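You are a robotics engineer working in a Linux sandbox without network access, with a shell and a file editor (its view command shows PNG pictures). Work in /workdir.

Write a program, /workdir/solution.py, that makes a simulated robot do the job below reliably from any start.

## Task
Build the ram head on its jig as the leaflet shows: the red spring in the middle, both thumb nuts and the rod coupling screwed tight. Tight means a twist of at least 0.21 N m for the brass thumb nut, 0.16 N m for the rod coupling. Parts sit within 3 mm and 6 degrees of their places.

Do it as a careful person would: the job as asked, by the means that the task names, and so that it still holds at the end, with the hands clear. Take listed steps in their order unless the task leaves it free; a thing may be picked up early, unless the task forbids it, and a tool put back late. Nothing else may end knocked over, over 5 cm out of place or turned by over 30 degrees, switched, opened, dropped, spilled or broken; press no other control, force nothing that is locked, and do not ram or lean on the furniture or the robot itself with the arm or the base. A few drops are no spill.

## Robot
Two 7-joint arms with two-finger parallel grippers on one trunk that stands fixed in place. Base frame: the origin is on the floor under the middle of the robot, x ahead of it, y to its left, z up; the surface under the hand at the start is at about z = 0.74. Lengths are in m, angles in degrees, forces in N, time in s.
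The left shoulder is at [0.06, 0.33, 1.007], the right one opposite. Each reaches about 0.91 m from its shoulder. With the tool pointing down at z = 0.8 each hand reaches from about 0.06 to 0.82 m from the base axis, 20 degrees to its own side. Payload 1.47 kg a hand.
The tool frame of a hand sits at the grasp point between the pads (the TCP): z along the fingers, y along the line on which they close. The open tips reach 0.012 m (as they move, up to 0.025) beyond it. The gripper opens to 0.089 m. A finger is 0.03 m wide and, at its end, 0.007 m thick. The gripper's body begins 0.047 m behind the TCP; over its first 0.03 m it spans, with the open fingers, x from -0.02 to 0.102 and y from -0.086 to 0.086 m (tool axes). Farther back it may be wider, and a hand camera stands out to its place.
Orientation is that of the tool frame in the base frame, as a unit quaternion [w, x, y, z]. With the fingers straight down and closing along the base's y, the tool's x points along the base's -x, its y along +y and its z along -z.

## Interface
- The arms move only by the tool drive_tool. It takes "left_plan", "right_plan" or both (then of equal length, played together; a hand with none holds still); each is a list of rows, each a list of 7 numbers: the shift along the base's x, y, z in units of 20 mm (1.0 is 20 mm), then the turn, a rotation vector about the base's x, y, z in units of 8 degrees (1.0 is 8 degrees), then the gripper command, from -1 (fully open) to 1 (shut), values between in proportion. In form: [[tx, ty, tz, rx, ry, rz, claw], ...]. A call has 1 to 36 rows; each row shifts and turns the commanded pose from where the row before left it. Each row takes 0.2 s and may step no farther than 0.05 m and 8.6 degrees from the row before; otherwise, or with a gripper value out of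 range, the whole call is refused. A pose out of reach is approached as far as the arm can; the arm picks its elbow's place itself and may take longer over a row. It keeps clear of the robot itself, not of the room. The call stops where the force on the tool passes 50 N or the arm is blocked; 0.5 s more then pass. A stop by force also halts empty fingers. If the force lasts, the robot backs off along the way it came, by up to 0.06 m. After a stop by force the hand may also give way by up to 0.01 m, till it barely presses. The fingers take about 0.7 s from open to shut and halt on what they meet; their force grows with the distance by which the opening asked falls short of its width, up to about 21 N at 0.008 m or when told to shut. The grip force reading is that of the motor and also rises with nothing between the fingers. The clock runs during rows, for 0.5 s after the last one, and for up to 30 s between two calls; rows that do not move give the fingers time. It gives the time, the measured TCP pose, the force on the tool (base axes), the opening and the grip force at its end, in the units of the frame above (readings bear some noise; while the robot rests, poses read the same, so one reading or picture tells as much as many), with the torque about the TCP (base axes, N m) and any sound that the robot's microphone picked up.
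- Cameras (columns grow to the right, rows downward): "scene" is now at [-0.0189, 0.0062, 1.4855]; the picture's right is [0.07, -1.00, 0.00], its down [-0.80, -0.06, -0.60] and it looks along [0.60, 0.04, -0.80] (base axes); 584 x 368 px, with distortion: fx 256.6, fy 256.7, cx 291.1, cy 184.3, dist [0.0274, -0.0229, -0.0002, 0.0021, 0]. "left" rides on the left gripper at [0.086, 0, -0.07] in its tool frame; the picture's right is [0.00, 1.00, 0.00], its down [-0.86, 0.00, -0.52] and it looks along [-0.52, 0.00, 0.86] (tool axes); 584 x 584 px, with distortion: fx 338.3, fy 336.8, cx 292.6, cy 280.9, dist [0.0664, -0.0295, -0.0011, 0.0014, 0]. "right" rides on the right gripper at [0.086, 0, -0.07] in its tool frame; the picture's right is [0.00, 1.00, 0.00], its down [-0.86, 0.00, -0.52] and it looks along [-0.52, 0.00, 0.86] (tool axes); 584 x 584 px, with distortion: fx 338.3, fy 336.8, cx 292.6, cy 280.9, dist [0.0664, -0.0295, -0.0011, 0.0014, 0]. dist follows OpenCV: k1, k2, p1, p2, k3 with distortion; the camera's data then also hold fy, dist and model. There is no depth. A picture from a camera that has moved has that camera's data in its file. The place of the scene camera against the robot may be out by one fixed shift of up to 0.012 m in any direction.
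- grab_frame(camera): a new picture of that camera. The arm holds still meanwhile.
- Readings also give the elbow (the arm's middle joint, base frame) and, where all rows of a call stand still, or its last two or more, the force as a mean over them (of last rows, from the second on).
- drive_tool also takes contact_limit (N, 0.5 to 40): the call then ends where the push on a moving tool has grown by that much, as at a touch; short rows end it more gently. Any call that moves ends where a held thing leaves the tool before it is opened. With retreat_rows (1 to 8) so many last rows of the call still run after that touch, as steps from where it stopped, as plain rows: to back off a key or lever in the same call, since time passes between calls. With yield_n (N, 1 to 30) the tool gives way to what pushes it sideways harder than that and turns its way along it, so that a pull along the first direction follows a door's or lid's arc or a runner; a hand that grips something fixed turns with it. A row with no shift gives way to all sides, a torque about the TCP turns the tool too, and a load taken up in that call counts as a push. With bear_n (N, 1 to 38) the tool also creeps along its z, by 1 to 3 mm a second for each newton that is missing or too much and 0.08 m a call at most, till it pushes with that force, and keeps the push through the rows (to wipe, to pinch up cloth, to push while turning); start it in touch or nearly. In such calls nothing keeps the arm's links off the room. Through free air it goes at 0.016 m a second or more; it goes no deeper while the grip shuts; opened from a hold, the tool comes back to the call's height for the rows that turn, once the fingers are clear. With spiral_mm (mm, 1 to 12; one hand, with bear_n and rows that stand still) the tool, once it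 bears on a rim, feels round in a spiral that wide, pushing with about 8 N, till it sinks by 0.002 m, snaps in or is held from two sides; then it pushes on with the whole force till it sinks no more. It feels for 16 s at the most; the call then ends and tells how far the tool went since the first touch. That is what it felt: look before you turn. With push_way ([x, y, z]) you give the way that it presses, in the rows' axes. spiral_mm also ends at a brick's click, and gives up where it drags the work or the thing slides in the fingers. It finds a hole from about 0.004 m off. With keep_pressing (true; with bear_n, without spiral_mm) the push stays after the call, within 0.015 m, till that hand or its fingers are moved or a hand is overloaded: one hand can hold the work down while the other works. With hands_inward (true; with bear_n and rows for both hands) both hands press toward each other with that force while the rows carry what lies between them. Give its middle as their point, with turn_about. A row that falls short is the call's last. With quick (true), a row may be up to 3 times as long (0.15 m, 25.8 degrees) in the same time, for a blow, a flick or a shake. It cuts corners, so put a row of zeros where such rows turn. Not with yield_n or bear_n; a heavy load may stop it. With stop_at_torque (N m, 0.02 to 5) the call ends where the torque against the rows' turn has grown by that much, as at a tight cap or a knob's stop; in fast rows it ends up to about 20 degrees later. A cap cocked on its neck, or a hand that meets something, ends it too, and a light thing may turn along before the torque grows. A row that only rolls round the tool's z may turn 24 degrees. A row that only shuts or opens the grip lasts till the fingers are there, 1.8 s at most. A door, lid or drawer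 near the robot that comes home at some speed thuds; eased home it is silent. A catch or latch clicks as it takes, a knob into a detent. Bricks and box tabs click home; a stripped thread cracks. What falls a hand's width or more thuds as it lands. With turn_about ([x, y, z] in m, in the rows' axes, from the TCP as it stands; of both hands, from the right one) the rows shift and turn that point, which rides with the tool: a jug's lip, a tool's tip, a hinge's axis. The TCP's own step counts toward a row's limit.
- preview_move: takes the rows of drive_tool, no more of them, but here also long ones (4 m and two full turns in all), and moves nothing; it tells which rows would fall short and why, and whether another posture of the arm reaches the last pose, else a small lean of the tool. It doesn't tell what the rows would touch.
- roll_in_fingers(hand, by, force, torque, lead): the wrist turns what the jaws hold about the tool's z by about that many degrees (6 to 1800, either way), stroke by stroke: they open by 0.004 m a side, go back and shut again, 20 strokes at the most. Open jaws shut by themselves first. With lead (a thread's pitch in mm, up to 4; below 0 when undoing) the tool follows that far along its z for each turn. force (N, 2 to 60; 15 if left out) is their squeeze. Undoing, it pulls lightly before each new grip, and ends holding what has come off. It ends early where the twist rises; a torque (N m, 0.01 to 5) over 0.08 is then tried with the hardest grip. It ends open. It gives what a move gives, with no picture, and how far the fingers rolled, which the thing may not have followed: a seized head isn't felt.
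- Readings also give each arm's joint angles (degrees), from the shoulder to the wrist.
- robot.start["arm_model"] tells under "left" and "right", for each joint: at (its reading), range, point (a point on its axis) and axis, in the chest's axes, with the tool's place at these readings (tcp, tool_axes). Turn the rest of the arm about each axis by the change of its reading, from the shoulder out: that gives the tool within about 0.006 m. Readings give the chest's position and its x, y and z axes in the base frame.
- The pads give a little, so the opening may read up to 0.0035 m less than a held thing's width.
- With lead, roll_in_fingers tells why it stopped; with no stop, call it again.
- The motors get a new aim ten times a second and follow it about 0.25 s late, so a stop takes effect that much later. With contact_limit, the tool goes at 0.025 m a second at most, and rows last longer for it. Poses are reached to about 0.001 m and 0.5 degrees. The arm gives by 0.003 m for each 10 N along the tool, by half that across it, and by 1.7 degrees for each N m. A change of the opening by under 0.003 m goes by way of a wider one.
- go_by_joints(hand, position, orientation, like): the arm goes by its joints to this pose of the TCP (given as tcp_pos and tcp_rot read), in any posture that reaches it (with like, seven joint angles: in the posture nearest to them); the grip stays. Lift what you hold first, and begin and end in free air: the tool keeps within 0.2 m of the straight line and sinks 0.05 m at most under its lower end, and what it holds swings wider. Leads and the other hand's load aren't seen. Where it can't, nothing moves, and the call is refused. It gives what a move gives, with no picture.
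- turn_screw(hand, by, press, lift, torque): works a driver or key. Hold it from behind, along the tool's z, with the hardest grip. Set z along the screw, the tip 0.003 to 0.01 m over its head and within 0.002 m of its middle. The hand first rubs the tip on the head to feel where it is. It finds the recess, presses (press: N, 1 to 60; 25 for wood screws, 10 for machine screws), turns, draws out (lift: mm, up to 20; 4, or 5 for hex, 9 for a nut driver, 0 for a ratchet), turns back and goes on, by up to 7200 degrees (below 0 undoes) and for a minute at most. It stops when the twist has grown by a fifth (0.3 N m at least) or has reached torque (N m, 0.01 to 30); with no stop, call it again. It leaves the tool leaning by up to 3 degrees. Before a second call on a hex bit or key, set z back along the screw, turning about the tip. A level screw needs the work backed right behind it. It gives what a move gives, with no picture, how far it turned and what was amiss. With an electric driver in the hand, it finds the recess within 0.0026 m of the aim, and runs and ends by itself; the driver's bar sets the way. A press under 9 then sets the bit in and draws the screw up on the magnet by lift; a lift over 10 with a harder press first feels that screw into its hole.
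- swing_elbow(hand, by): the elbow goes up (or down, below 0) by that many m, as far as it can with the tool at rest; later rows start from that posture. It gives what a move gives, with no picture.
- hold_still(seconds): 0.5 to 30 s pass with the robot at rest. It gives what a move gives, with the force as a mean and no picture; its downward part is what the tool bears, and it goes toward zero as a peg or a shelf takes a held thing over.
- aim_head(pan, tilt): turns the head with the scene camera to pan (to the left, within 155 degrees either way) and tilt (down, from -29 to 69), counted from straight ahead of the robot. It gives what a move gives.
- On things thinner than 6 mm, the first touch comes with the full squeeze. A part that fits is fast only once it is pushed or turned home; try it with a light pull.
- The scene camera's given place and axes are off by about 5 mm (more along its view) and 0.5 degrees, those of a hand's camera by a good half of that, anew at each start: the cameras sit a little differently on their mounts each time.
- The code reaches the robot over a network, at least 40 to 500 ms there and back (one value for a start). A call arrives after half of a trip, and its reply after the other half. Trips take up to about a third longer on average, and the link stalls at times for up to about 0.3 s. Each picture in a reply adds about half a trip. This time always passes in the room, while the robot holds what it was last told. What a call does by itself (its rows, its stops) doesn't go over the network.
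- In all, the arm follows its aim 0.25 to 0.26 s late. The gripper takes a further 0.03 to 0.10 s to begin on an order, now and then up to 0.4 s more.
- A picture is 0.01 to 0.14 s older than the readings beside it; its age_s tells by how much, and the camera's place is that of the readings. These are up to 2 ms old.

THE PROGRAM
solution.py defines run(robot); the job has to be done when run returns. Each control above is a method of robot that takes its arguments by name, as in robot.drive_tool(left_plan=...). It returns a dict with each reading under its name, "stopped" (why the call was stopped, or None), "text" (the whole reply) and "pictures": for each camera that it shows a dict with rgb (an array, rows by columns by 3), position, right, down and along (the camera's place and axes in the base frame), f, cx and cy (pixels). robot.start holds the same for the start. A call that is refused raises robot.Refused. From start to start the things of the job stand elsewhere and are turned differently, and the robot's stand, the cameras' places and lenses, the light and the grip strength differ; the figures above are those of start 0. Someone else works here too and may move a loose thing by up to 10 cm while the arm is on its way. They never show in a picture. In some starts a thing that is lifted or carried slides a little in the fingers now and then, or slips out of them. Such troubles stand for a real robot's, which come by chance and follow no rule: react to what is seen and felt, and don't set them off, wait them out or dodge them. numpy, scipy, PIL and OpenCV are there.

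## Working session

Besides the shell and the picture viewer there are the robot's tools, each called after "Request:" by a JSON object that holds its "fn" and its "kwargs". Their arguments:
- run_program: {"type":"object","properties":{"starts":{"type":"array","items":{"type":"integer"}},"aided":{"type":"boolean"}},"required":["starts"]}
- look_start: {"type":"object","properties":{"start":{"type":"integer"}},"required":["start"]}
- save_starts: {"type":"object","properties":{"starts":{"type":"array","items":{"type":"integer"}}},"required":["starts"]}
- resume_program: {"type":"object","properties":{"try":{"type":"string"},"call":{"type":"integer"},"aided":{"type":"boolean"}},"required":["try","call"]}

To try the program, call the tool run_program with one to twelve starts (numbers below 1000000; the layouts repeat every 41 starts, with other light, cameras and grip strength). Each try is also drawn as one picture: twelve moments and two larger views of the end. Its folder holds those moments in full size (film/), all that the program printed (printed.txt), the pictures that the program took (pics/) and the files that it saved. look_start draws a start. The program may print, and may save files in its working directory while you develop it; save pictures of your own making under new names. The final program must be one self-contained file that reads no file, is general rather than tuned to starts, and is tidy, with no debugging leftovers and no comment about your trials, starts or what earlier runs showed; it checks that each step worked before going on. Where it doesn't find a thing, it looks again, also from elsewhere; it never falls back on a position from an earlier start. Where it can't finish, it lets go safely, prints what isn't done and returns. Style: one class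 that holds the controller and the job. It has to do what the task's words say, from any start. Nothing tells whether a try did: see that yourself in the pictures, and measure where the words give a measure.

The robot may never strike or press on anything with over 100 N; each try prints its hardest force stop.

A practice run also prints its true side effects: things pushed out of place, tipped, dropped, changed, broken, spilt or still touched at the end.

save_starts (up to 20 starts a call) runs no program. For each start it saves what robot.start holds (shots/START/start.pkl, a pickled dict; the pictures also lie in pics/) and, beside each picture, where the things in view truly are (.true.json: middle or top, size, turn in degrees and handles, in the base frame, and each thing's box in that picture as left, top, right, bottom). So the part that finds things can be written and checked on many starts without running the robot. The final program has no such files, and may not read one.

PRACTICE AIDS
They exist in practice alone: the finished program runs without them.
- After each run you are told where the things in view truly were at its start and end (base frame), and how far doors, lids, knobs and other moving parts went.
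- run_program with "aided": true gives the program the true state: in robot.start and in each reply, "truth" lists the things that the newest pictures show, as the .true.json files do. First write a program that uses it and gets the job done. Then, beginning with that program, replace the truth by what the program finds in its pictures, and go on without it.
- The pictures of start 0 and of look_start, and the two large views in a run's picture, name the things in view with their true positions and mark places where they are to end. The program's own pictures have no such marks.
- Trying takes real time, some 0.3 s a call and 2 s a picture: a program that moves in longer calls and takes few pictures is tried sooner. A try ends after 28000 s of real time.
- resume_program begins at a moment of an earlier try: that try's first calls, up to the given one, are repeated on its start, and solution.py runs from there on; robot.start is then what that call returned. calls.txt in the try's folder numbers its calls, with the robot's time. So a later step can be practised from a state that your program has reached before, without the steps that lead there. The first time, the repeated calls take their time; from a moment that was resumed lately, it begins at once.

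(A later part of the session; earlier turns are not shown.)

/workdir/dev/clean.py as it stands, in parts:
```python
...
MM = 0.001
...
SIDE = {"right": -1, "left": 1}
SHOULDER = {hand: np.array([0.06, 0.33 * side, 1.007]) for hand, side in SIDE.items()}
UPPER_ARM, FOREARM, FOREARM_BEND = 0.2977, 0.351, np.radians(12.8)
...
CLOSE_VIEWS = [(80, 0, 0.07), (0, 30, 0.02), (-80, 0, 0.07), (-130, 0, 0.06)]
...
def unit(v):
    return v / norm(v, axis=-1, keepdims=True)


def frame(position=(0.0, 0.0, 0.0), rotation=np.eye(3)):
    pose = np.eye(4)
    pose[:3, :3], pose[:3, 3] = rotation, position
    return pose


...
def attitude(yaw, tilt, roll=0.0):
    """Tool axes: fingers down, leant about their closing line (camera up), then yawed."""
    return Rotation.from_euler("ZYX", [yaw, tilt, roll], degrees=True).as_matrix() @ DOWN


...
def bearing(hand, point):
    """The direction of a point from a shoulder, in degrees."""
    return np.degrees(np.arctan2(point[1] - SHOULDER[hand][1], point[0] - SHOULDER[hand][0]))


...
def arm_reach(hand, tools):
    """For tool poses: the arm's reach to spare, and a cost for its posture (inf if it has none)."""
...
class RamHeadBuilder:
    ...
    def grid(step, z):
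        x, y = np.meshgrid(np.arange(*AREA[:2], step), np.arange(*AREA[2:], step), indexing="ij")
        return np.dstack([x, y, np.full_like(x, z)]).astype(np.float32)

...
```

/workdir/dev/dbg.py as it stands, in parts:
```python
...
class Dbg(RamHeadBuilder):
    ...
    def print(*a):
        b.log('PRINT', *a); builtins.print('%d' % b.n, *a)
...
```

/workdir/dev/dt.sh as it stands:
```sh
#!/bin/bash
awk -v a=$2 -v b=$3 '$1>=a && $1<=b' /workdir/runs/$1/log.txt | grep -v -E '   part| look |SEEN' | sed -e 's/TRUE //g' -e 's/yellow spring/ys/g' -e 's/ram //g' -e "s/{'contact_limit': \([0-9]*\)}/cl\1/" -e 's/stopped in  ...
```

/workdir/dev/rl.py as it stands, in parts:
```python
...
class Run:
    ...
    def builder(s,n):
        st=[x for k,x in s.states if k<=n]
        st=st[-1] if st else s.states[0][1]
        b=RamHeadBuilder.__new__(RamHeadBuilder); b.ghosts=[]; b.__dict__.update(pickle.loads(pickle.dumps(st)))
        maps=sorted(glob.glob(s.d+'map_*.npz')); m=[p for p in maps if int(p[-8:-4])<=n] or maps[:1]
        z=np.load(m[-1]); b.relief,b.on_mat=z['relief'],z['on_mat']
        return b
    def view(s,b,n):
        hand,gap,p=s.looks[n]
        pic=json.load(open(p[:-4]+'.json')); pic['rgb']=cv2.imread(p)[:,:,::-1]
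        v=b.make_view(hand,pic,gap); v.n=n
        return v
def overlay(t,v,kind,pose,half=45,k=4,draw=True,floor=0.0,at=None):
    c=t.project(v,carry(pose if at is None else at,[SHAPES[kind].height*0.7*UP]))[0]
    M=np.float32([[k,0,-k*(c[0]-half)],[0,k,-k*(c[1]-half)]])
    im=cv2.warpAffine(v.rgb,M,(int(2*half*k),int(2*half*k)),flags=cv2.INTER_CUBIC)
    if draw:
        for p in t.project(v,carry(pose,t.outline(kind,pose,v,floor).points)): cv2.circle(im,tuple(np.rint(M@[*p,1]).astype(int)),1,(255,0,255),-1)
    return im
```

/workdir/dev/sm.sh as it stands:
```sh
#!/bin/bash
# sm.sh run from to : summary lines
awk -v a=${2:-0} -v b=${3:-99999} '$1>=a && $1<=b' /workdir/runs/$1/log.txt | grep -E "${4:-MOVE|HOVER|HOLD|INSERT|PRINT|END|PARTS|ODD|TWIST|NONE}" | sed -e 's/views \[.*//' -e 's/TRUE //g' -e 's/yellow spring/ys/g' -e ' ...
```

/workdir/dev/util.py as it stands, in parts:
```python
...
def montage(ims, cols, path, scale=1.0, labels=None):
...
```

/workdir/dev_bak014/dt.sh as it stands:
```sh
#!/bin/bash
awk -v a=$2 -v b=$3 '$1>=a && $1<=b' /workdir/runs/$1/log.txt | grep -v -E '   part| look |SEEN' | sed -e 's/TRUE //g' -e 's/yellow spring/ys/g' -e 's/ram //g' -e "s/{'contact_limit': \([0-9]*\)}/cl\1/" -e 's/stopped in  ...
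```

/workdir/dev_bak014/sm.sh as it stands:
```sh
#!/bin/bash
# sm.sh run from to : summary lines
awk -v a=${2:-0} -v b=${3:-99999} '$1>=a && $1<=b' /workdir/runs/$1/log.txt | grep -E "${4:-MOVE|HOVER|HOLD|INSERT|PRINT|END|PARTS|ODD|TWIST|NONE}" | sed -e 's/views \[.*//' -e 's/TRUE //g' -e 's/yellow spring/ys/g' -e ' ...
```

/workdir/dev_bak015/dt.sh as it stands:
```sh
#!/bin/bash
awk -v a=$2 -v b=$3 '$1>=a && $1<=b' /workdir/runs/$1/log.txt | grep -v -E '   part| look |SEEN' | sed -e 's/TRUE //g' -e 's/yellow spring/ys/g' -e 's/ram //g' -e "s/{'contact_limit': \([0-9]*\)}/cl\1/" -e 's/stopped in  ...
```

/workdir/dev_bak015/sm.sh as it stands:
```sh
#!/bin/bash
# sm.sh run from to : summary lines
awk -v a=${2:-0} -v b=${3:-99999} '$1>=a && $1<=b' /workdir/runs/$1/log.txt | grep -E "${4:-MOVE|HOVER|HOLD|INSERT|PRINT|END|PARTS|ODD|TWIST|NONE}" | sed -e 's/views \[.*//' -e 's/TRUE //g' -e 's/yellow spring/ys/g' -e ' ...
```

```bash
cd /workdir/dev; ./sm.sh 015_start55 560 660 "MOVE|HOVER|HOLD|INSERT|PRINT|ODD|FORCED|cands"; echo; ./sm.sh 015_start55 880 1060 "MOVE|HOVER|HOLD|INSERT|PRINT|ODD|FORCED|cands"; ./dt.sh 015_start55 915 953 200
```

```text
 561 1304.5 HOVER punch score 0.81 col 1.00 shift [-1.6 3.8 0. ] punch err [-0.5 -0.2 0.6] tilt 85
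 561 1304.5 MOVE punch #5 right stop 86>0 w22 p14 cost 4.0 from [0.451 0.009 0.774] yaw -137 tilt -30 to [0.391 0.151 0.792] yaw -60 tilt 56 across 6 depth 3.0 (1s, real 2106)
 564 1309.5 HOVER punch score 0.80 col 1.00 shift [-0.1 -0.1 0. ] punch err [-0.6 -0.3 0.6] tilt 85
 572 1324.6 HOLD punch score 0.41/0.44 d [-1.6 -0. 3.3] a -0.0 prior punch err [ 0.5 -0.7 0.6] tilt 1
 576 1332.0 MOVE punch #5 right SEAT cost 0.2 from [0.38 0.17 0.797] yaw -50 tilt 1 to [ 0.589 -0.066 0.819] yaw -40 tilt 1 across 0 depth 12.0 (0s, real 2144)
 579 1335.8 HOVER punch score 0.84 col 1.00 shift [-0.1 1. 0. ] punch err [0.9 1. 0.3] tilt 0
 586 1346.8 HOLD punch score 0.27/0.27 d [ 0.1 -0. -0.1] a -1.0 prior punch err [0.1 0.7 0.8] tilt 1
 590 1354.2 INSERT punch True calls 4 rest [ 0.1 0.3 -2. ]
 594 1358.3 MOVE punch #6 left stop 86>0 w22 p14 cost 4.7 from [0.368 0.014 0.774] yaw 70 tilt -35 to [ 0.467 -0.02 0.793] yaw 70 tilt 51 across 7 depth 3.0 (1s, real 2179)
 598 1367.4 HOVER punch score 0.81 col 1.00 shift [0.3 0.5 0. ] punch err [-0.6 -0.2 0.6] tilt 85
 606 1380.9 HOLD punch score 0.63/0.64 d [-1.3 -0. 2.6] a -1.4 prior punch err [ 0.3 0.1 -0.1] tilt 1
 610 1388.2 MOVE punch #6 left SEAT cost 0.5 from [ 0.46 -0.039 0.801] yaw 70 tilt 5 to [ 0.631 -0.064 0.823] yaw 80 tilt 5 across 0 depth 8.5 (2s, real 2218)
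 613 1393.2 HOVER punch score 0.88 col 1.00 shift [ 0.3 -1.9 0. ] punch err [-0.7 0.1 0.3] tilt 0
 620 1403.7 HOLD punch score 0.40/0.41 d [-0.6 0. 0.9] a 0.1 prior punch err [-0.3 0.2 -0.1] tilt 0
 624 1411.0 INSERT punch True calls 4 rest [ 0.4 -0.6 -1.6]
 628 1415.2 MOVE rs #7 right SEAT cost 0.5 from [ 0.434 -0.41 0.773] yaw -190 tilt 0 to [ 0.61 -0.03 0.835] yaw -140 tilt 0 across 0 depth 5.0 (2s, real 2254)
 632 1426.2 HOVER rs score 0.00 col 0.00 shift [-1.6 1.4 0. ] rs err [56.8 -5.3 1. ] tilt 0
 632 1426.2 PRINT Setback: the rs is not where it was seen

 915 1912.2 cands 0.6 took [('back ', 0.81, 21, [0.691, 0.086, 0.788])] left [('back ', 0.81, 22, [0.691, 0.086, 0.788]), ('back ', 0.79, 22, [0.691, 0.086, 0.788]), ('back ', 0.79, 22, [0.6
 915 1912.2 cands 0.45 took [] left [('back ', 0.81, 22, [0.691, 0.086, 0.788]), ('back ', 0.79, 22, [0.691, 0.086, 0.788]), ('back ', 0.79, 22, [0.691, 0.086, 0.788])]
 915 1912.2 ODDback plate [0.691, 0.086, 0.787] tilt 22
 915 1912.2 ODD back plate [0.6866 0.08 0.7688] lean 21 score 0.81
 915 1912.2 MOVE back plate #16 left SEAT cost 1.9 from [0.692 0.087 0.807] yaw 228 tilt -5 to [ 0.604 -0.027 0.867] yaw 150 tilt 16 across 0 depth 3.0 (2s, real 2959)
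 920 1954.4 HOVER back plate score 0.83 col 1.00 shift [-0.2 -1. 0. ] back plate err [-0. -1.1 0.7] tilt 22
 927 1968.7 HOLD back plate score 0.44/0.44 d [-0.1 -0. 1.2] a -0.9 prior back plate err [-0.6 0.3 0. ] tilt 1
 952 2012.8 INSERT back plate False calls 25 rest [ 0.6 1.7 20.2]
 952 2012.8 PRINT Setback: the back plate would not go down at its place
 957 2021.4 HOLD back plate score 0.48/0.48 d [ 0.2 -0. -0.5] a 0.1 prior back plate err [-0.9 -0.7 -0. ] tilt 0
1005 2091.1 MOVE back plate #16 right SEAT cost 0.0 from [0.371 0.001 0.777] yaw -117 tilt 0 to [ 0.61 -0.03 0.865] yaw -130 tilt 0 across 0 depth 6.5 (0s, real 3206)
1008 2109.3 HOVER back plate score 1.11 col 0.93 shift [-0.2 0.2 0. ] back plate err [0.3 0.1 0.8] tilt 0
1015 2121.9 HOLD back plate score 0.51/0.51 d [ 0.2 0. -0. ] a -0.3 prior back plate err [-0.6 -0.5 -0.3] tilt 0
1019 2127.8 INSERT back plate True calls 4 rest [ 0.1 0.2 -0.5]
1023 2131.3 MOVE thumb nut #17 right SEAT cost 0.2 from [ 0.64 -0.274 0.769] yaw -150 tilt 0 to [ 0.61 -0.092 0.864] yaw -130 tilt 0 across 0 depth 6.5 (0s, real 3247)
1027 2140.5 HOVER thumb nut score 1.18 col 1.00 shift [ 0.3 -0.3 0. ] punch err [ 10.6 -208.5 -34.5] tilt 0
1032 2149.5 FORCED DROP thumb nut part 0.81 foot [ 0.6147 -0.1261 0.8721]
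1034 2152.2 PRINT Setback: the part slipped out of the fingers
 915 1912.2 HUNT back plate [0.695 0.093 0.75 ] r 0.084 views [909 912 915] 43s [(0.81 21) (0.81 22) (0.79 22) (0.79 22)]
 915 1912.2 cands 0.6 took [('back ' 0.81 21 [0.691 0.086 0.788])] left [('back ' 0.81 22 [0.691 0.086 0.788]) ('back ' 0.79 22 [0.691 0.086 0.788]) ('back ' 0.79 22 [0.691 0.086 0.788])]
 915 1912.2 cands 0.45 took [] left [('back ' 0.81 22 [0.691 0.086 0.788]) ('back ' 0.79 22 [0.691 0.086 0.788]) ('back ' 0.79 22 [0.691 0.086 0.788])]
 915 1912.2 ODDback plate [0.691 0.086 0.787] tilt 22
 915 1912.2 PARTS 118s jig [ 0.6097 -0.0297 0.7405] yaw 0.06 missing {} views [861 864 867 870 873 876 880 883 886 889 892 895]
 915 1912.2 ODD back plate [0.6866 0.08 0.7688] lean 21 score 0.81
 915 1912.2 MOVE back plate #16 left SEAT cost 1.9 from [0.692 0.087 0.807] yaw 228 tilt -5 to [ 0.604 -0.027 0.867] yaw 150 tilt 16 across 0 depth 3.0 (2s real 2959)
 916 1946.3 . drive right 16 [ 0.3294 -0.4502 1.0494] [-90. 0.2 0. ] gap 0.0888 F [-0.1 0.7 0.0] J [-46 -38 16 135 10 82 -125] E [-0.03 -0.22 1.27] 
 917 1948.1 . go_by right 0 {'position': [0.3294 -0.4502 1.0494] 'orientation': [-0.001 0.707 0.707 0.001] 'like': [0 -39 -18 135 -11 82 -102]} [ 0.3297 -0.4502 1.0495] [-90.2 0.3 -0. ] gap 0.0888 F [
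 918 1953.2 . drive left 18 [0.6908 0.0872 0.8735] [228. -5.4 1.5] gap 0.0416 F [-0.6 0.4 0.2] J [3 52 30 61 -19 73 76] E [0.32 0.29 1.15] 
 920 1954.4 HOVER back plate score 0.83 col 1.00 shift [-0.2 -1. 0. ] back plate err [-0. -1.1 0.7] tilt 22
 921 1958.2 . drive left 3 cl6 [0.692 0.0856 0.8262] [227.5 -5.5 1.5] gap 0.0416 F [0.1 -0.1 -0.4] J [3 55 29 63 -19 67 76] E [0.33 0.29 1.14] 
 922 1959.6 . drive left 1 cl6 [0.6916 0.0856 0.8074] [227.4 -5.2 1.9] gap 0.0416 F [-0.3 -1.5 -0.3] J [3 56 28 65 -20 64 76] E [0.33 0.29 1.14] 
 923 1961.2 . drive left 1 [0.6916 0.0857 0.8074] [227.4 -5.2 1.9] gap 0.0277 F [-0.4 0.1 -0.5] J [3 56 28 65 -20 64 76] E [0.33 0.29 1.14] 
 924 1963.7 . drive left 5 [0.6913 0.0856 0.8973] [227.4 -5.2 1.9] foot [ 76.8 108.2 118.2] gap 0.0277 F [0.1 0.6 -3.6] J [3 51 31 58 -19 76 76] E [0.31 0.29 1.16] 
 925 1967.5 . drive left 12 [ 0.604 -0.0266 0.9118] [150. 15.9 0.1] foot [ -0.6 -0. 132.2] gap 0.0277 F [0.4 0.0 -3.9] J [-4 36 47 94 -36 48 25] E [0.26 0.3 1.22] 
 927 1968.7 HOLD back plate score 0.44/0.44 d [-0.1 -0. 1.2] a -0.9 prior back plate err [-0.6 0.3 0. ] tilt 1
 928 1970.0 . drive left 1 cl5 [ 0.6048 -0.0267 0.9103] [150. 15.9 0.1] foot [ 0.2 -0.1 130.7] gap 0.0277 F [-0.2 0.2 -4.1] J [-4 36 47 94 -36 48 25] E [0.26 0.3 1.22] 
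 929 1971.1 . drive left 1 cl5 [ 0.6044 -0.026 0.9001] [150. 15.9 0.1] foot [ -0.2 0.6 120.5] gap 0.0277 F [-0.2 -0.1 -3.1] J [-4 36 46 94 -36 47 25] E [0.27 0.3 1.22] 
 930 1972.1 . drive left 1 cl8 [ 0.6046 -0.0266 0.893 ] [149.4 15.9 0.1] foot [ 0. -0. 113.4] gap 0.0277 F [0.0 -1.0 -3.7] J [-3 37 46 95 -37 46 25] E [0.27 0.3 1.22] 
 931 1973.3 . drive left 2 cl4 [ 0.6045 -0.0265 0.8883] [149.5 15.9 0.2] foot [ -0.1 -0. 108.8] gap 0.0277 F [0.2 0.4 -2.7] J [-3 37 45 95 -37 46 25] E [0.27 0.3 1.22] STOP 1 (left hand): touch
 932 1974.2 . drive left 1 cl8 [ 0.6041 -0.0269 0.8915] [150.1 15.8 0.2] foot [ -0.5 -0.3 111.9] gap 0.0277 F [-0.8 -1.2 -3.3] J [-3 37 45 95 -37 46 26] E [0.27 0.3 1.22] 
 933 1975.5 . drive left 2 cl4 [ 0.6048 -0.0263 0.888 ] [150.1 15.8 0.2] foot [ 0.2 0.3 108.4] gap 0.0277 F [0.2 0.4 -0.6] J [-3 37 45 95 -37 46 26] E [0.27 0.3 1.22] STOP 2 (left hand): touch
 934 1976.4 . drive left 1 cl8 [ 0.6063 -0.0275 0.8921] [150.1 15.9 0.3] foot [ 1.7 -1. 112.5] gap 0.0277 F [0.0 0.9 -4.5] J [-3 37 45 94 -37 46 25] E [0.27 0.3 1.22] 
 935 1977.7 . drive left 2 cl4 [ 0.6069 -0.0275 0.8881] [150. 15.9 0.3] foot [ 2.3 -1. 108.5] gap 0.0277 F [-1.5 -0.2 -0.9] J [-2 38 44 94 -37 46 26] E [0.27 0.3 1.22] STOP 2 (left hand): touch
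 936 1978.6 . drive left 1 cl8 [ 0.6023 -0.0268 0.8919] [150.1 15.8 0.2] foot [ -2.3 -0.2 112.3] gap 0.0277 F [0.6 0.0 -3.8] J [-3 37 45 95 -36 46 26] E [0.27 0.3 1.22] 
 937 1980.0 . drive left 2 cl4 [ 0.603 -0.0261 0.8879] [150. 16.3 0.2] foot [ -1.3 0.3 108.4] gap 0.0277 F [0.0 1.1 -2.7] J [-3 37 44 96 -37 45 26] E [0.27 0.3 1.22] STOP 2 (left hand): touch
 938 1980.8 . drive left 1 cl8 [ 0.6031 -0.0281 0.8913] [149.6 16.1 0.1] foot [ -1.3 -1.7 111.8] gap 0.0277 F [1.2 -0.6 -4.9] J [-3 37 45 95 -36 46 25] E [0.27 0.3 1.22] 
 939 1982.2 . drive left 2 cl4 [ 0.6041 -0.0273 0.888 ] [149.5 16.2 0.2] foot [ -0.4 -0.9 108.5] gap 0.0277 F [-0.3 -0.5 -2.3] J [-2 37 44 95 -36 45 25] E [0.26 0.31 1.22] STOP 2 (left hand): touch
 940 1983.1 . drive left 1 cl8 [ 0.605 -0.0252 0.8914] [150.1 16. 0.2] foot [ 0.5 1.3 111.9] gap 0.0277 F [0.0 0.2 -3.2] J [-2 36 44 95 -36 45 25] E [0.27 0.3 1.22] 
 941 1984.4 . drive left 2 cl4 [ 0.6044 -0.0258 0.8881] [150. 16.1 0.2] foot [ -0. 0.7 108.6] gap 0.0277 F [0.0 0.2 -2.8] J [-2 37 44 95 -36 45 25] E [0.26 0.3 1.22] STOP 2 (left hand): touch
 942 1985.3 . drive left 1 cl8 [ 0.604 -0.0264 0.8914] [151. 15.9 0.2] foot [ -0.5 0.2 111.9] gap 0.0277 F [-0.4 -0.3 -5.4] J [-2 36 44 95 -36 46 26] E [0.26 0.3 1.22] 
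 943 1986.6 . drive left 2 cl4 [ 0.6052 -0.026 0.8878] [151. 16.3 0.3] foot [ 0.9 0.4 108.3] gap 0.0277 F [-0.6 0.9 -2.6] J [-2 36 43 95 -36 45 26] E [0.27 0.3 1.22] STOP 2 (left hand): touch
 944 1987.5 . drive left 1 cl8 [ 0.6041 -0.026 0.8916] [149. 16.2 0.3] foot [ -0.4 0.3 112.1] gap 0.0277 F [-0.4 -0.6 -2.9] J [-3 36 44 95 -36 45 24] E [0.26 0.3 1.22] 
 945 1988.8 . drive left 2 cl4 [ 0.6045 -0.0261 0.8881] [149. 16.2 0.3] foot [ 0. 0.2 108.6] gap 0.0277 F [0.5 -0.2 -2.5] J [-2 37 44 96 -36 44 24] E [0.26 0.3 1.22] STOP 2 (left hand): touch
 946 1989.7 . drive left 1 cl8 [ 0.6068 -0.0287 0.8911] [149.5 16. 0.3] foot [ 2.3 -2.3 111.6] gap 0.0277 F [-0.1 -0.5 -4.1] J [-2 37 43 94 -36 45 24] E [0.27 0.3 1.22] 
 947 1991.0 . drive left 2 cl4 [ 0.607 -0.0288 0.8878] [149.8 16.4 0.2] foot [ 2.7 -2.5 108.3] gap 0.0277 F [-0.3 -0.2 -2.4] J [-1 37 43 95 -36 45 25] E [0.27 0.3 1.22] STOP 2 (left hand): touch
 948 1992.0 . drive left 1 cl8 [ 0.6005 -0.0242 0.8905] [149.9 16.1 0.2] foot [ -3.9 2.3 111. ] gap 0.0277 F [-0.2 0.8 -4.1] J [-2 35 44 97 -35 44 25] E [0.26 0.3 1.23] 
 949 1993.4 . drive left 2 cl4 [ 0.601 -0.0246 0.8878] [149.8 16.5 0.1] foot [ -3.2 1.8 108.3] gap 0.0277 F [0.0 0.7 -1.8] J [-2 35 43 97 -36 43 25] E [0.26 0.3 1.23] STOP 2 (left hand): touch
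 950 1994.3 . drive left 1 cl8 [ 0.604 -0.0267 0.8922] [149.8 15.9 0.4] foot [ -0.6 -0.3 112.7] gap 0.0277 F [0.1 0.4 -3.1] J [-2 36 43 95 -35 45 24] E [0.27 0.3 1.22] 
 951 1995.6 . drive left 2 cl4 [ 0.6045 -0.0263 0.888 ] [149.8 15.9 0.4] foot [ -0.1 0.1 108.5] gap 0.0277 F [-0.4 -0.2 -2.2] J [-2 36 43 95 -35 44 24] E [0.26 0.3 1.22] STOP 2 (left hand): touch
 952 2012.8 . drive left 3 {'bear_n': 7 'spiral_mm': 4 'push_way': [0 0 -1]} [ 0.605 -0.0247 0.8877] [149.3 16.1 0.1] foot [ 0.6 1.7 108.2] gap 0.0277 F [-1.9 -1.1 4.4] J [-1 36 41 96 -34 44 23] E [0.
 952 2012.8 INSERT back plate False calls 25 rest [ 0.6 1.7 20.2]
 952 2012.8 PRINT Setback: the back plate would not go down at its place
 953 2014.7 . drive left 1 [ 0.6062 -0.0237 0.8946] [150.3 16. 0.2] foot [ 1.7 2.9 115.1] gap 0.0277 F [-0.4 -0.6 -4.0] J [-1 35 41 95 -33 45 24] E [0.26 0.3 1.22] 
```

```bash
cd /workdir/dev; ./sm.sh 015_start56 380 560 "MOVE|HOVER|HOLD|INSERT|PRINT|ODD|FORCED|cands" | cut -c1-170; echo; ./sm.sh 015_start56 1040 1260 "MOVE|HOVER|HOLD|INSERT|PRINT|ODD|FORCED|cands"| cut -c1-170; ./dt.sh 015_start56 446 456 160
```

```text
 381 834.0 HOVER punch score 0.71 col 0.94 shift [-0.2 0.5 0. ] punch err [-0. 1.3 0.4] tilt 85
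 389 844.8 HOLD punch score 0.44/0.45 d [-0.2 0. 0. ] a 0.8 prior punch err [-0.1 0.9 0.9] tilt 86
 393 851.8 MOVE punch #5 left stop 86>0 w22 p14 cost 4.8 from [ 0.419 -0.017 0.773] yaw 80 tilt -35 to [0.431 0.009 0.792] yaw 60 tilt 51 across 7 depth 3.0 (1s, real 145
 397 859.6 HOVER punch score 0.79 col 1.00 shift [-0. -1.3 0. ] punch err [ 0.3 0.7 -0.2] tilt 85
 405 872.0 HOLD punch score 0.38/0.42 d [-3.8 -0. 3.3] a 1.8 prior punch err [-0.6 -0.7 -0.8] tilt 1
 409 879.0 MOVE punch #5 left SEAT cost 0.3 from [ 0.42 -0.01 0.797] yaw 60 tilt 2 to [ 0.589 -0.116 0.819] yaw 140 tilt 2 across 0 depth 12.0 (1s, real 1487)
 412 882.9 HOVER punch score 0.83 col 1.00 shift [ 0.4 -0.1 0. ] punch err [ 0.4 0.9 -0.6] tilt 0
 419 894.2 HOLD punch score 0.26/0.27 d [ 0.6 0. -1.1] a 3.1 prior punch err [-0.2 0.2 -0.8] tilt 1
 423 901.2 INSERT punch True calls 4 rest [-0.3 0.9 -0.8]
 427 905.1 MOVE punch #6 left stop 86>0 w22 p14 cost 5.1 from [0.423 0.151 0.771] yaw 110 tilt 50 to [ 0.42 -0.02 0.795] yaw 90 tilt -36 across -9 depth 4.0 (0s, real 152
 431 910.2 HOVER punch score 0.69 col 1.00 shift [-0.2 0.2 0. ] punch err [ 0.2 0.3 -0.2] tilt 85
 439 923.0 HOLD punch score 0.43/0.43 d [-0.2 -0. -0. ] a -0.1 prior punch err [0.2 0.3 0.2] tilt 0
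 443 929.9 MOVE punch #6 right SEAT cost 0.5 from [0.42 0. 0.797] yaw -130 tilt 0 to [ 0.631 -0.116 0.819] yaw -150 tilt 0 across 0 depth 12.0 (3s, real 1554)
 447 940.7 HOVER punch score 0.88 col 1.00 shift [ 0.5 -1. 0. ] punch err [-0.5 -1. -0.6] tilt 0
 454 950.8 HOLD punch score 0.11/0.13 d [-0.3 0. -3.3] a -13.9 prior punch err [-1.6 0. -0.4] tilt 1
 472 971.6 INSERT punch False calls 18 rest [-3.9 -1.9 29.6]
 472 971.6 PRINT Setback: the punch would not go down at its place
 477 977.8 HOLD punch score 0.15/0.21 d [-0.5 -0. 0.9] a -4.5 prior punch err [ 0.6 -0. -1.5] tilt 8
 519 1035.2 MOVE punch #6 right SEAT cost 1.2 from [0.416 0.001 0.807] yaw -100 tilt 0 to [ 0.631 -0.116 0.829] yaw -120 tilt 0 across 0 depth 2.0 (11s, real 1742)
 523 1074.9 HOVER punch score 0.92 col 1.00 shift [ 0.5 -1.5 0. ] punch err [ 0.5 -0.7 -0.6] tilt 0
 530 1085.9 HOLD punch score 0.37/0.36 d [ 0.3 0. -0.6] a -0.1 prior punch err [-0.9 -1. -0.4] tilt 0
 534 1092.8 INSERT punch True calls 4 rest [-0.2 -0.8 -0.8]
 538 1096.7 MOVE rs #7 right SEAT cost 0.0 from [ 0.593 -0.393 0.772] yaw -150 tilt 0 to [ 0.61 -0.08 0.834] yaw -120 tilt 0 across 0 depth 5.0 (0s, real 1800)
 542 1103.0 HOVER rs score 1.24 col 1.00 shift [-0.3 -0.3 0. ] rs err [-0.3 -1.1 0.2] tilt 0
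 549 1114.3 HOLD rs score 0.47/0.47 d [ 0.3 0. -0.8] a 0.3 prior rs err [ 0.1 -0.4 -1. ] tilt 0
 553 1120.7 INSERT rs True calls 4 rest [ 0.8 0.3 -0.1]
 557 1124.2 MOVE ys #8 right SEAT cost 0.1 from [ 0.556 -0.29 0.774] yaw -140 tilt 0 to [ 0.652 -0.08 0.836] yaw -110 tilt 0 across 0 depth 3.5 (3s, real 1839)

1040 2245.9 MOVE coupling #19 right SEAT cost 1.1 from [ 0.772 -0.305 0.769] yaw -110 tilt 7 to [ 0.61 -0.083 0.886] yaw -90 tilt 7 across 0 depth 3.5 (1s, real 3405)
1044 2254.1 HOVER coupling score 0.88 col 1.00 shift [ 0.1 -0.3 0. ] punch err [ 142.4 -186.7 -26.3] tilt 0
1049 2263.3 FORCED DROP coupling part 0.85 foot [ 0.6311 -0.1135 0.8894]
1051 2265.9 PRINT Setback: the part slipped out of the fingers
1118 2386.6 cands 0.6 took [('coupl', 0.62, 0, [0.632, -0.114, 0.852])] left [('coupl', 0.18, 90, [0.905, 0.35, 0.755]), ('coupl', 0.15, 90, [0.911, 0.353, 0.755]), ('cou
1118 2386.6 cands 0.45 took [] left [('coupl', 0.18, 90, [0.905, 0.35, 0.755]), ('coupl', 0.15, 90, [0.911, 0.353, 0.755]), ('coupl', 0.15, 90, [0.671, -0.005, 0.766])]
1118 2386.6 ODD coupling [ 0.6315 -0.1135 0.8347] lean 0 score 0.62
1118 2386.6 MOVE coupling #19 left stop 0>0 w30 p14 cost 5.2 from [ 0.631 -0.108 0.871] yaw 100 tilt 30 to [0.41 0.006 0.776] yaw 90 tilt 30 across -9 depth -2.0 (29s, re
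1121 2420.1 HOVER coupling score 0.42 col 1.00 shift [-1.1 1.2 0. ] back plate err [ 19.4 -32.4 3.7] tilt 0
1121 2420.1 MOVE coupling #19 right stop 180>105 w30 p14 cost 3.4 from [ 0.628 -0.128 0.873] yaw -110 tilt 45 to [0.41 0.009 0.773] yaw -90 tilt -30 across 0 depth 6.0 (2
1126 2434.8 HOVER coupling score 0.33 col 1.00 shift [-0.2 0.6 0. ] ys err [ 1.5 2.4 37.7] tilt 0
1126 2434.8 PRINT Setback: the coupling is not where it was seen
1217 2630.1 cands 0.45 took [('coupl', 0.55, 0, [0.632, -0.114, 0.852])] left [('coupl', 0.33, 91, [0.509, 0.123, 0.781]), ('coupl', 0.3, 96, [0.51, 0.181, 0.783]), ('cou
1217 2630.1 ODD coupling [ 0.6315 -0.1142 0.8347] lean 0 score 0.55
1217 2630.1 MOVE coupling #19 right stop 0>0 w30 p14 cost 3.3 from [ 0.641 -0.114 0.863] yaw -180 tilt 0 to [0.418 0.003 0.768] yaw -160 tilt 0 across -9 depth 5.0 (33s, 
1222 2671.2 HOVER coupling score 0.61 col 1.00 shift [-1.3 0. 0. ] ys err [-0.8 2.8 37.7] tilt 0
1230 2685.1 HOLD coupling score 0.34/0.34 d [-0.2 -0. 0.6] a 0.4 prior ys err [-163.1 78.3 9.1] tilt 0
1234 2692.9 MOVE coupling #19 right SEAT cost 0.2 from [0.41 0. 0.768] yaw -160 tilt 0 to [ 0.61 -0.08 0.885] yaw -180 tilt 0 across 0 depth 5.0 (0s, real 4116)
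1237 2695.1 HOVER coupling score 0.86 col 1.00 shift [-0. -0.4 0. ] punch err [-159. 79.6 -26.3] tilt 0
1244 2705.7 HOLD coupling score 0.34/0.34 d [-0.1 0. -0.4] a 0.5 prior back plate err [-2.8 -2. 56.8] tilt 0
1248 2710.4 INSERT coupling True calls 4 rest [0.5 0.5 6.9]
 447 940.7 HOVER punch score 0.88 col 1.00 shift [ 0.5 -1. 0. ] punch err [-0.5 -1. -0.6] tilt 0
 448 943.4 . drive right 3 cl6 [ 0.4196 -0.0035 0.8178] [-129.8 0.2 -0.2] gap 0.0355 F [0.5 -0.5 0.8] J [9 19 34 124 -15 41 3] E [ 0.19 -0.28 1.27] 
 449 944.8 . drive right 2 cl6 [ 0.419 -0. 0.7948] [-130.3 0.1 -0.2] gap 0.0355 F [0.6 0.6 0.1] J [11 22 32 124 -18 39 6] E [ 0.2 -0.28 1.26] 
 450 946.0 . drive right 1 [ 0.4192 -0.0003 0.7946] [-130.3 0.1 -0.2] gap 0.0217 F [0.5 -0.5 -0.3] J [11 22 32 124 -18 39 6] E [ 0.21 -0.27 1.27] 
 451 947.7 . drive right 5 [ 0.4205 -0.0039 0.8817] [-130.5 0.1 -0.2] foot [-189.5 76.6 87.1] gap 0.0217 F [-1.3 -0.3 -1.8] J [7 11 37 121 -8 51 -2] E [ 0.15 -0
 452 949.7 . drive right 7 [ 0.628 -0.1146 0.9208] [-150.3 -0.2 0.2] foot [ 18.1 -34.5 126.2] gap 0.0217 F [-0.2 0.9 -1.6] J [3 31 24 85 -13 67 -1] E [ 0.25 -0.
 454 950.8 HOLD punch score 0.11/0.13 d [-0.3 0. -3.3] a -13.9 prior punch err [-1.6 0. -0.4] tilt 1
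 455 953.8 . drive right 3 cl5 [ 0.6324 -0.118 0.8694] [-150.3 -0.1 0.3] foot [ 22.6 -38. 74.8] gap 0.0217 F [0.4 0.0 -0.2] J [3 34 22 88 -15 60 0] E [ 0.26 -0.
 456 954.9 . drive right 1 cl5 [ 0.6304 -0.1164 0.8566] [-150.3 -0.1 0.3] foot [ 20.6 -36.4 62. ] gap 0.0217 F [0.9 0.4 -1.1] J [3 35 22 89 -15 58 0] E [ 0.26 -
```

```bash
cd /workdir/dev; ./dt.sh 015_start56 456 478 170 | cut -c1-150; cat > d4.py <<'E'
from rl import *
r=Run('015_start56'); b=r.builder(443)
ims=[]
for nt in r.notes:
    if nt['tag']=='hold' and nt['n'] in (419,454,477,530):
        v=r.view(b,nt['n']); ims+= [overlay(b,v,'punch',nt['before'],half=80,k=2.5)]; print(nt['n'],[ (a['centre'],a.get('tilt')) for a in nt['truth'] if 'punch' in a['name'] and a['centre'][2]>0.8], b.jig[:3,3])
montage(ims,4,'/tmp/m.png')
E
python3 d4.py
```

```text
 456 954.9 . drive right 1 cl5 [ 0.6304 -0.1164 0.8566] [-150.3 -0.1 0.3] foot [ 20.6 -36.4 62. ] gap 0.0217 F [0.9 0.4 -1.1] J [3 35 22 89 -15 58 0] 
 457 955.8 . drive right 1 cl8 [ 0.631 -0.1148 0.8505] [-150.3 0.1 0.3] foot [ 21.3 -34.7 55.9] gap 0.0217 F [-0.3 0.4 -1.1] J [4 36 22 90 -15 58 0] E
 458 957.0 . drive right 2 cl4 [ 0.63 -0.1144 0.8421] [-150.3 -0.1 0.2] foot [ 20.2 -34.3 47.5] gap 0.0217 F [0.0 -0.2 -0.9] J [4 36 22 90 -15 57 0] E
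 459 958.0 . drive right 1 cl8 [ 0.6315 -0.117 0.849 ] [-150.3 -0.1 0.2] foot [ 21.7 -36.9 54.4] gap 0.0217 F [-0.4 -0.2 -1.0] J [3 36 22 90 -15 58 0]
 460 959.2 . drive right 2 cl4 [ 0.6308 -0.1155 0.8417] [-150.3 -0.1 0.2] foot [ 21. -35.4 47.1] gap 0.0217 F [-0.7 0.7 -0.7] J [4 36 22 90 -15 57 0] 
 461 960.1 . drive right 1 cl8 [ 0.6329 -0.1159 0.8482] [-150.3 0.1 0.3] foot [ 23.2 -35.8 53.6] gap 0.0217 F [-0.1 -0.9 -1.1] J [4 36 22 89 -15 58 0]
 462 961.4 . drive right 2 cl4 [ 0.6327 -0.1144 0.8428] [-150.3 -0.1 0.3] foot [ 22.9 -34.4 48.2] gap 0.0217 F [-0.4 0.5 -1.4] J [4 36 21 89 -15 57 0]
 463 962.3 . drive right 1 cl8 [ 0.6288 -0.1171 0.85 ] [-150.3 -0.1 0.3] foot [ 19. -37.1 55.4] gap 0.0217 F [0.0 0.0 -1.2] J [3 35 22 90 -15 57 0] E 
 464 963.5 . drive right 2 cl4 [ 0.6293 -0.1154 0.8457] [-150.3 0.1 0.3] foot [ 19.6 -35.3 51.1] gap 0.0217 F [1.2 -0.5 0.0] J [4 36 22 90 -15 57 0] E
 465 964.2 . drive right 1 cl8 [ 0.6314 -0.119 0.8506] [-150.3 -0.1 0.2] foot [ 21.6 -38.9 56. ] gap 0.0217 F [0.1 0.0 -0.9] J [3 35 22 90 -15 58 0] E
 466 965.4 . drive right 2 cl4 [ 0.6312 -0.1189 0.8461] [-150.3 0.1 0.3] foot [ 21.5 -38.8 51.5] gap 0.0217 F [1.0 -0.3 -1.0] J [4 36 21 90 -15 57 0] 
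 467 966.2 . drive right 1 cl8 [ 0.6294 -0.1154 0.8502] [-150.3 -0.1 0.3] foot [ 19.6 -35.4 55.6] gap 0.0217 F [-0.9 0.3 -0.7] J [4 35 22 90 -15 58 0]
 468 967.3 . drive right 2 cl4 [ 0.6298 -0.1155 0.8456] [-150.3 0.1 0.3] foot [ 20.1 -35.4 51. ] gap 0.0217 F [1.4 0.2 -0.6] J [4 36 21 90 -15 57 0] E
 469 968.2 . drive right 1 cl8 [ 0.6318 -0.1137 0.8495] [-150.3 -0.1 0.3] foot [ 22. -33.7 54.9] gap 0.0217 F [-0.6 -1.1 -0.8] J [4 36 21 89 -15 58 0]
 470 969.4 . drive right 2 cl4 [ 0.6332 -0.1144 0.8424] [-150.3 -0.1 0.3] foot [ 23.4 -34.4 47.8] gap 0.0217 F [-0.7 -0.3 -1.3] J [4 37 21 89 -15 57 0
 471 970.4 . drive right 1 cl8 [ 0.6264 -0.1188 0.8507] [-150.3 -0.1 0.3] foot [ 16.6 -38.8 56.1] gap 0.0217 F [-0.2 -0.2 -0.6] J [3 34 21 91 -15 57 0
 472 971.6 . drive right 2 cl4 [ 0.6267 -0.1179 0.8462] [-150.3 -0.1 0.2] foot [ 16.9 -37.8 51.6] gap 0.0213 F [0.6 0.3 0.6] J [4 35 21 91 -15 56 0] E
 472 971.6 INSERT punch False calls 18 rest [-3.9 -1.9 29.6]
 472 971.6 PRINT Setback: the punch would not go down at its place
 473 972.9 . drive right 2 [ 0.6265 -0.1186 0.8818] [-150.3 -0.1 0.2] foot [ 16.7 -38.5 87.2] gap 0.0213 F [-0.4 0.1 -0.2] J [3 32 22 89 -13 61 -1] E 
 474 975.3 . drive right 8 [0.4193 0.0002 0.878 ] [-200.1 0.3 -0.1] foot [-190.3 80.3 83.4] gap 0.0213 F [0.5 -0.7 -0.7] J [20 10 23 121 -6 50 67] E [
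 475 976.6 . drive right 1 cl8 [ 0.4196 -0.0001 0.8595] [-200.3 0.4 0.1] foot [-190. 79.9 64.9] gap 0.0213 F [-0.3 0.6 -0.7] J [21 12 23 122 -7 47 68]
 477 977.8 HOLD punch score 0.15/0.21 d [-0.5 -0. 0.9] a -4.5 prior punch err [ 0.6 -0. -1.5] tilt 8
 478 980.8 . drive right 3 cl4 [0.4212 0.001 0.8078] [-200.3 -0.2 0.2] foot [-188.9 81.1 13.2] gap 0.0213 F [-0.7 0.5 -0.1] J [22 19 21 123 -10 40 70]
419 [([0.59, -0.116, 0.897], 1)] [ 0.6101 -0.0802  0.7397]
454 [([0.63, -0.115, 0.897], 1)] [ 0.6101 -0.0802  0.7397]
477 [([0.419, 0.0, 0.836], 8)] [ 0.6101 -0.0802  0.7397]
530 [([0.632, -0.115, 0.893], 0)] [ 0.6101 -0.0802  0.7397]
```

View /tmp/m.png

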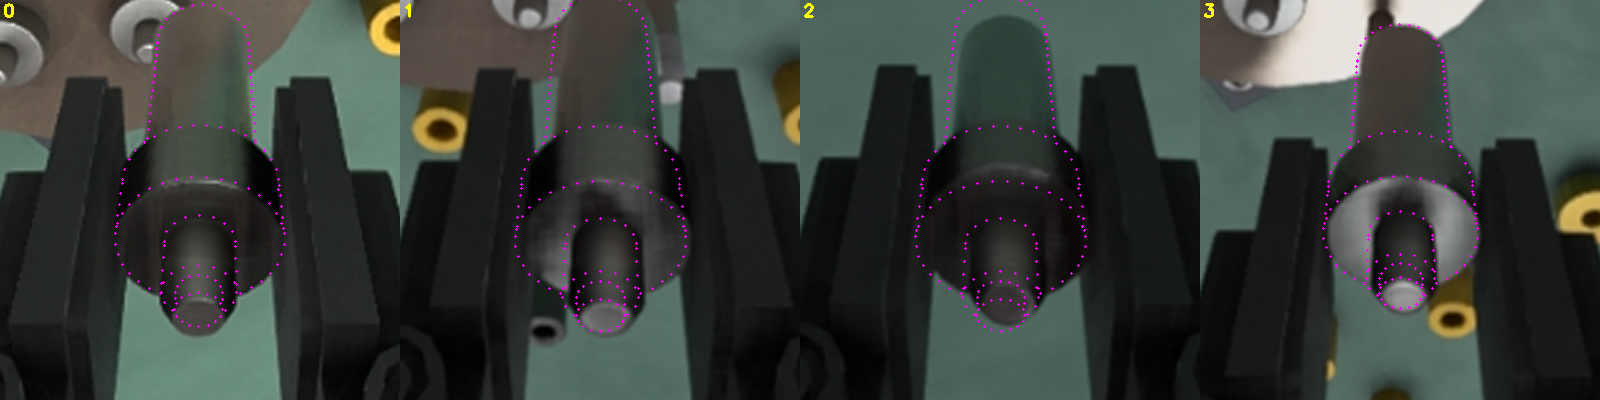

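```bash
cd /workdir/dev; cat > d5.py <<'E'
from rl import *
r=Run('015_start52'); b=r.builder(330)
hand='right'
def goal(point,wrist,tilt,short):
    yaw = bearing(hand, point) + SIDE[hand] * (180 + wrist)
    sight = attitude(yaw, tilt) @ [-0.38, 0, 0.925]
    aim = point + short * unit((SHOULDER[hand] - point) * [1, 1, 0])
    eye=aim + 0.2 * sight / sight[2]; rotation = attitude(yaw, tilt)
    return frame(eye - rotation @ b.camera_in_tool[hand][:3, 3], rotation)
print([l for l in r.log if 'HUNT' in l][-2:])
for d in (0.22,0.26,0.3,0.35,0.4,0.45,0.5):
    p=SHOULDER[hand]*[1,1,0]+[d*0.87,d*0.5,0.75]
    row=[]
    for w,t,s in CLOSE_VIEWS[:3]+[(0,15,0.02),(0,0,0.02),(0,-15,0.02)]:
        g=goal(p,w,t,s); sp,c=arm_reach(hand,g[None]); row.append('%.3f/%.0f'%(UPPER_ARM+FOREARM-sp[0],c[0]))
    print(d,row)
for st in ([0.3173,-0.159,0.8455,-146.1,30,0],[0.3288,-0.1502,0.8788,-226.8,0,0],[0.5773,-0.1578,0.9061,-161.4,30,0]):
    g=frame(st[:3],attitude(*st[3:])); sp,c=arm_reach(hand,g[None]); print(UPPER_ARM+FOREARM-sp[0],c)
pts=b.grid(MM,0)[b.on_mat]; print(pts.min(0),pts.max(0))
E
python3 d5.py
```

```text
[' 220  434.9    HUNT punch [ 0.39  -0.113  0.749] r 0.033 views [214, 217, 220] 32s [(0.69, 85), (0.68, 86), (0.68, 86), (0.68, 85)]', ' 231  476.8    HUNT punch [ 0.488 -0.006  0.749] r 0.033 views [223, 226, 231] 17s [(0.69, 85), (0.69, 86), (0.69, 86), (0.59, 86)]']
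0.22 ['0.140/inf', '0.056/inf', '0.141/inf', '0.076/inf', '0.170/inf', '0.288/0']
0.26 ['0.165/inf', '0.021/inf', '0.165/inf', '0.097/inf', '0.201/inf', '0.323/0']
0.3 ['0.195/inf', '0.030/inf', '0.195/inf', '0.127/inf', '0.234/0', '0.358/0']
0.35 ['0.237/0', '0.078/inf', '0.237/0', '0.171/inf', '0.279/0', '0.404/0']
0.4 ['0.281/0', '0.127/3', '0.281/0', '0.217/inf', '0.325/0', '0.451/0']
0.45 ['0.327/0', '0.177/3', '0.328/0', '0.265/0', '0.372/0', '0.498/0']
0.5 ['0.375/0', '0.227/3', '0.375/0', '0.314/0', '0.420/0', '0.546/0']
0.16066151808169182 [3.]
0.2744367847785101 [0.]
0.36371115664079995 [3.]
[ 0.268 -0.74   0.   ] [0.929 0.482 0.   ]
```

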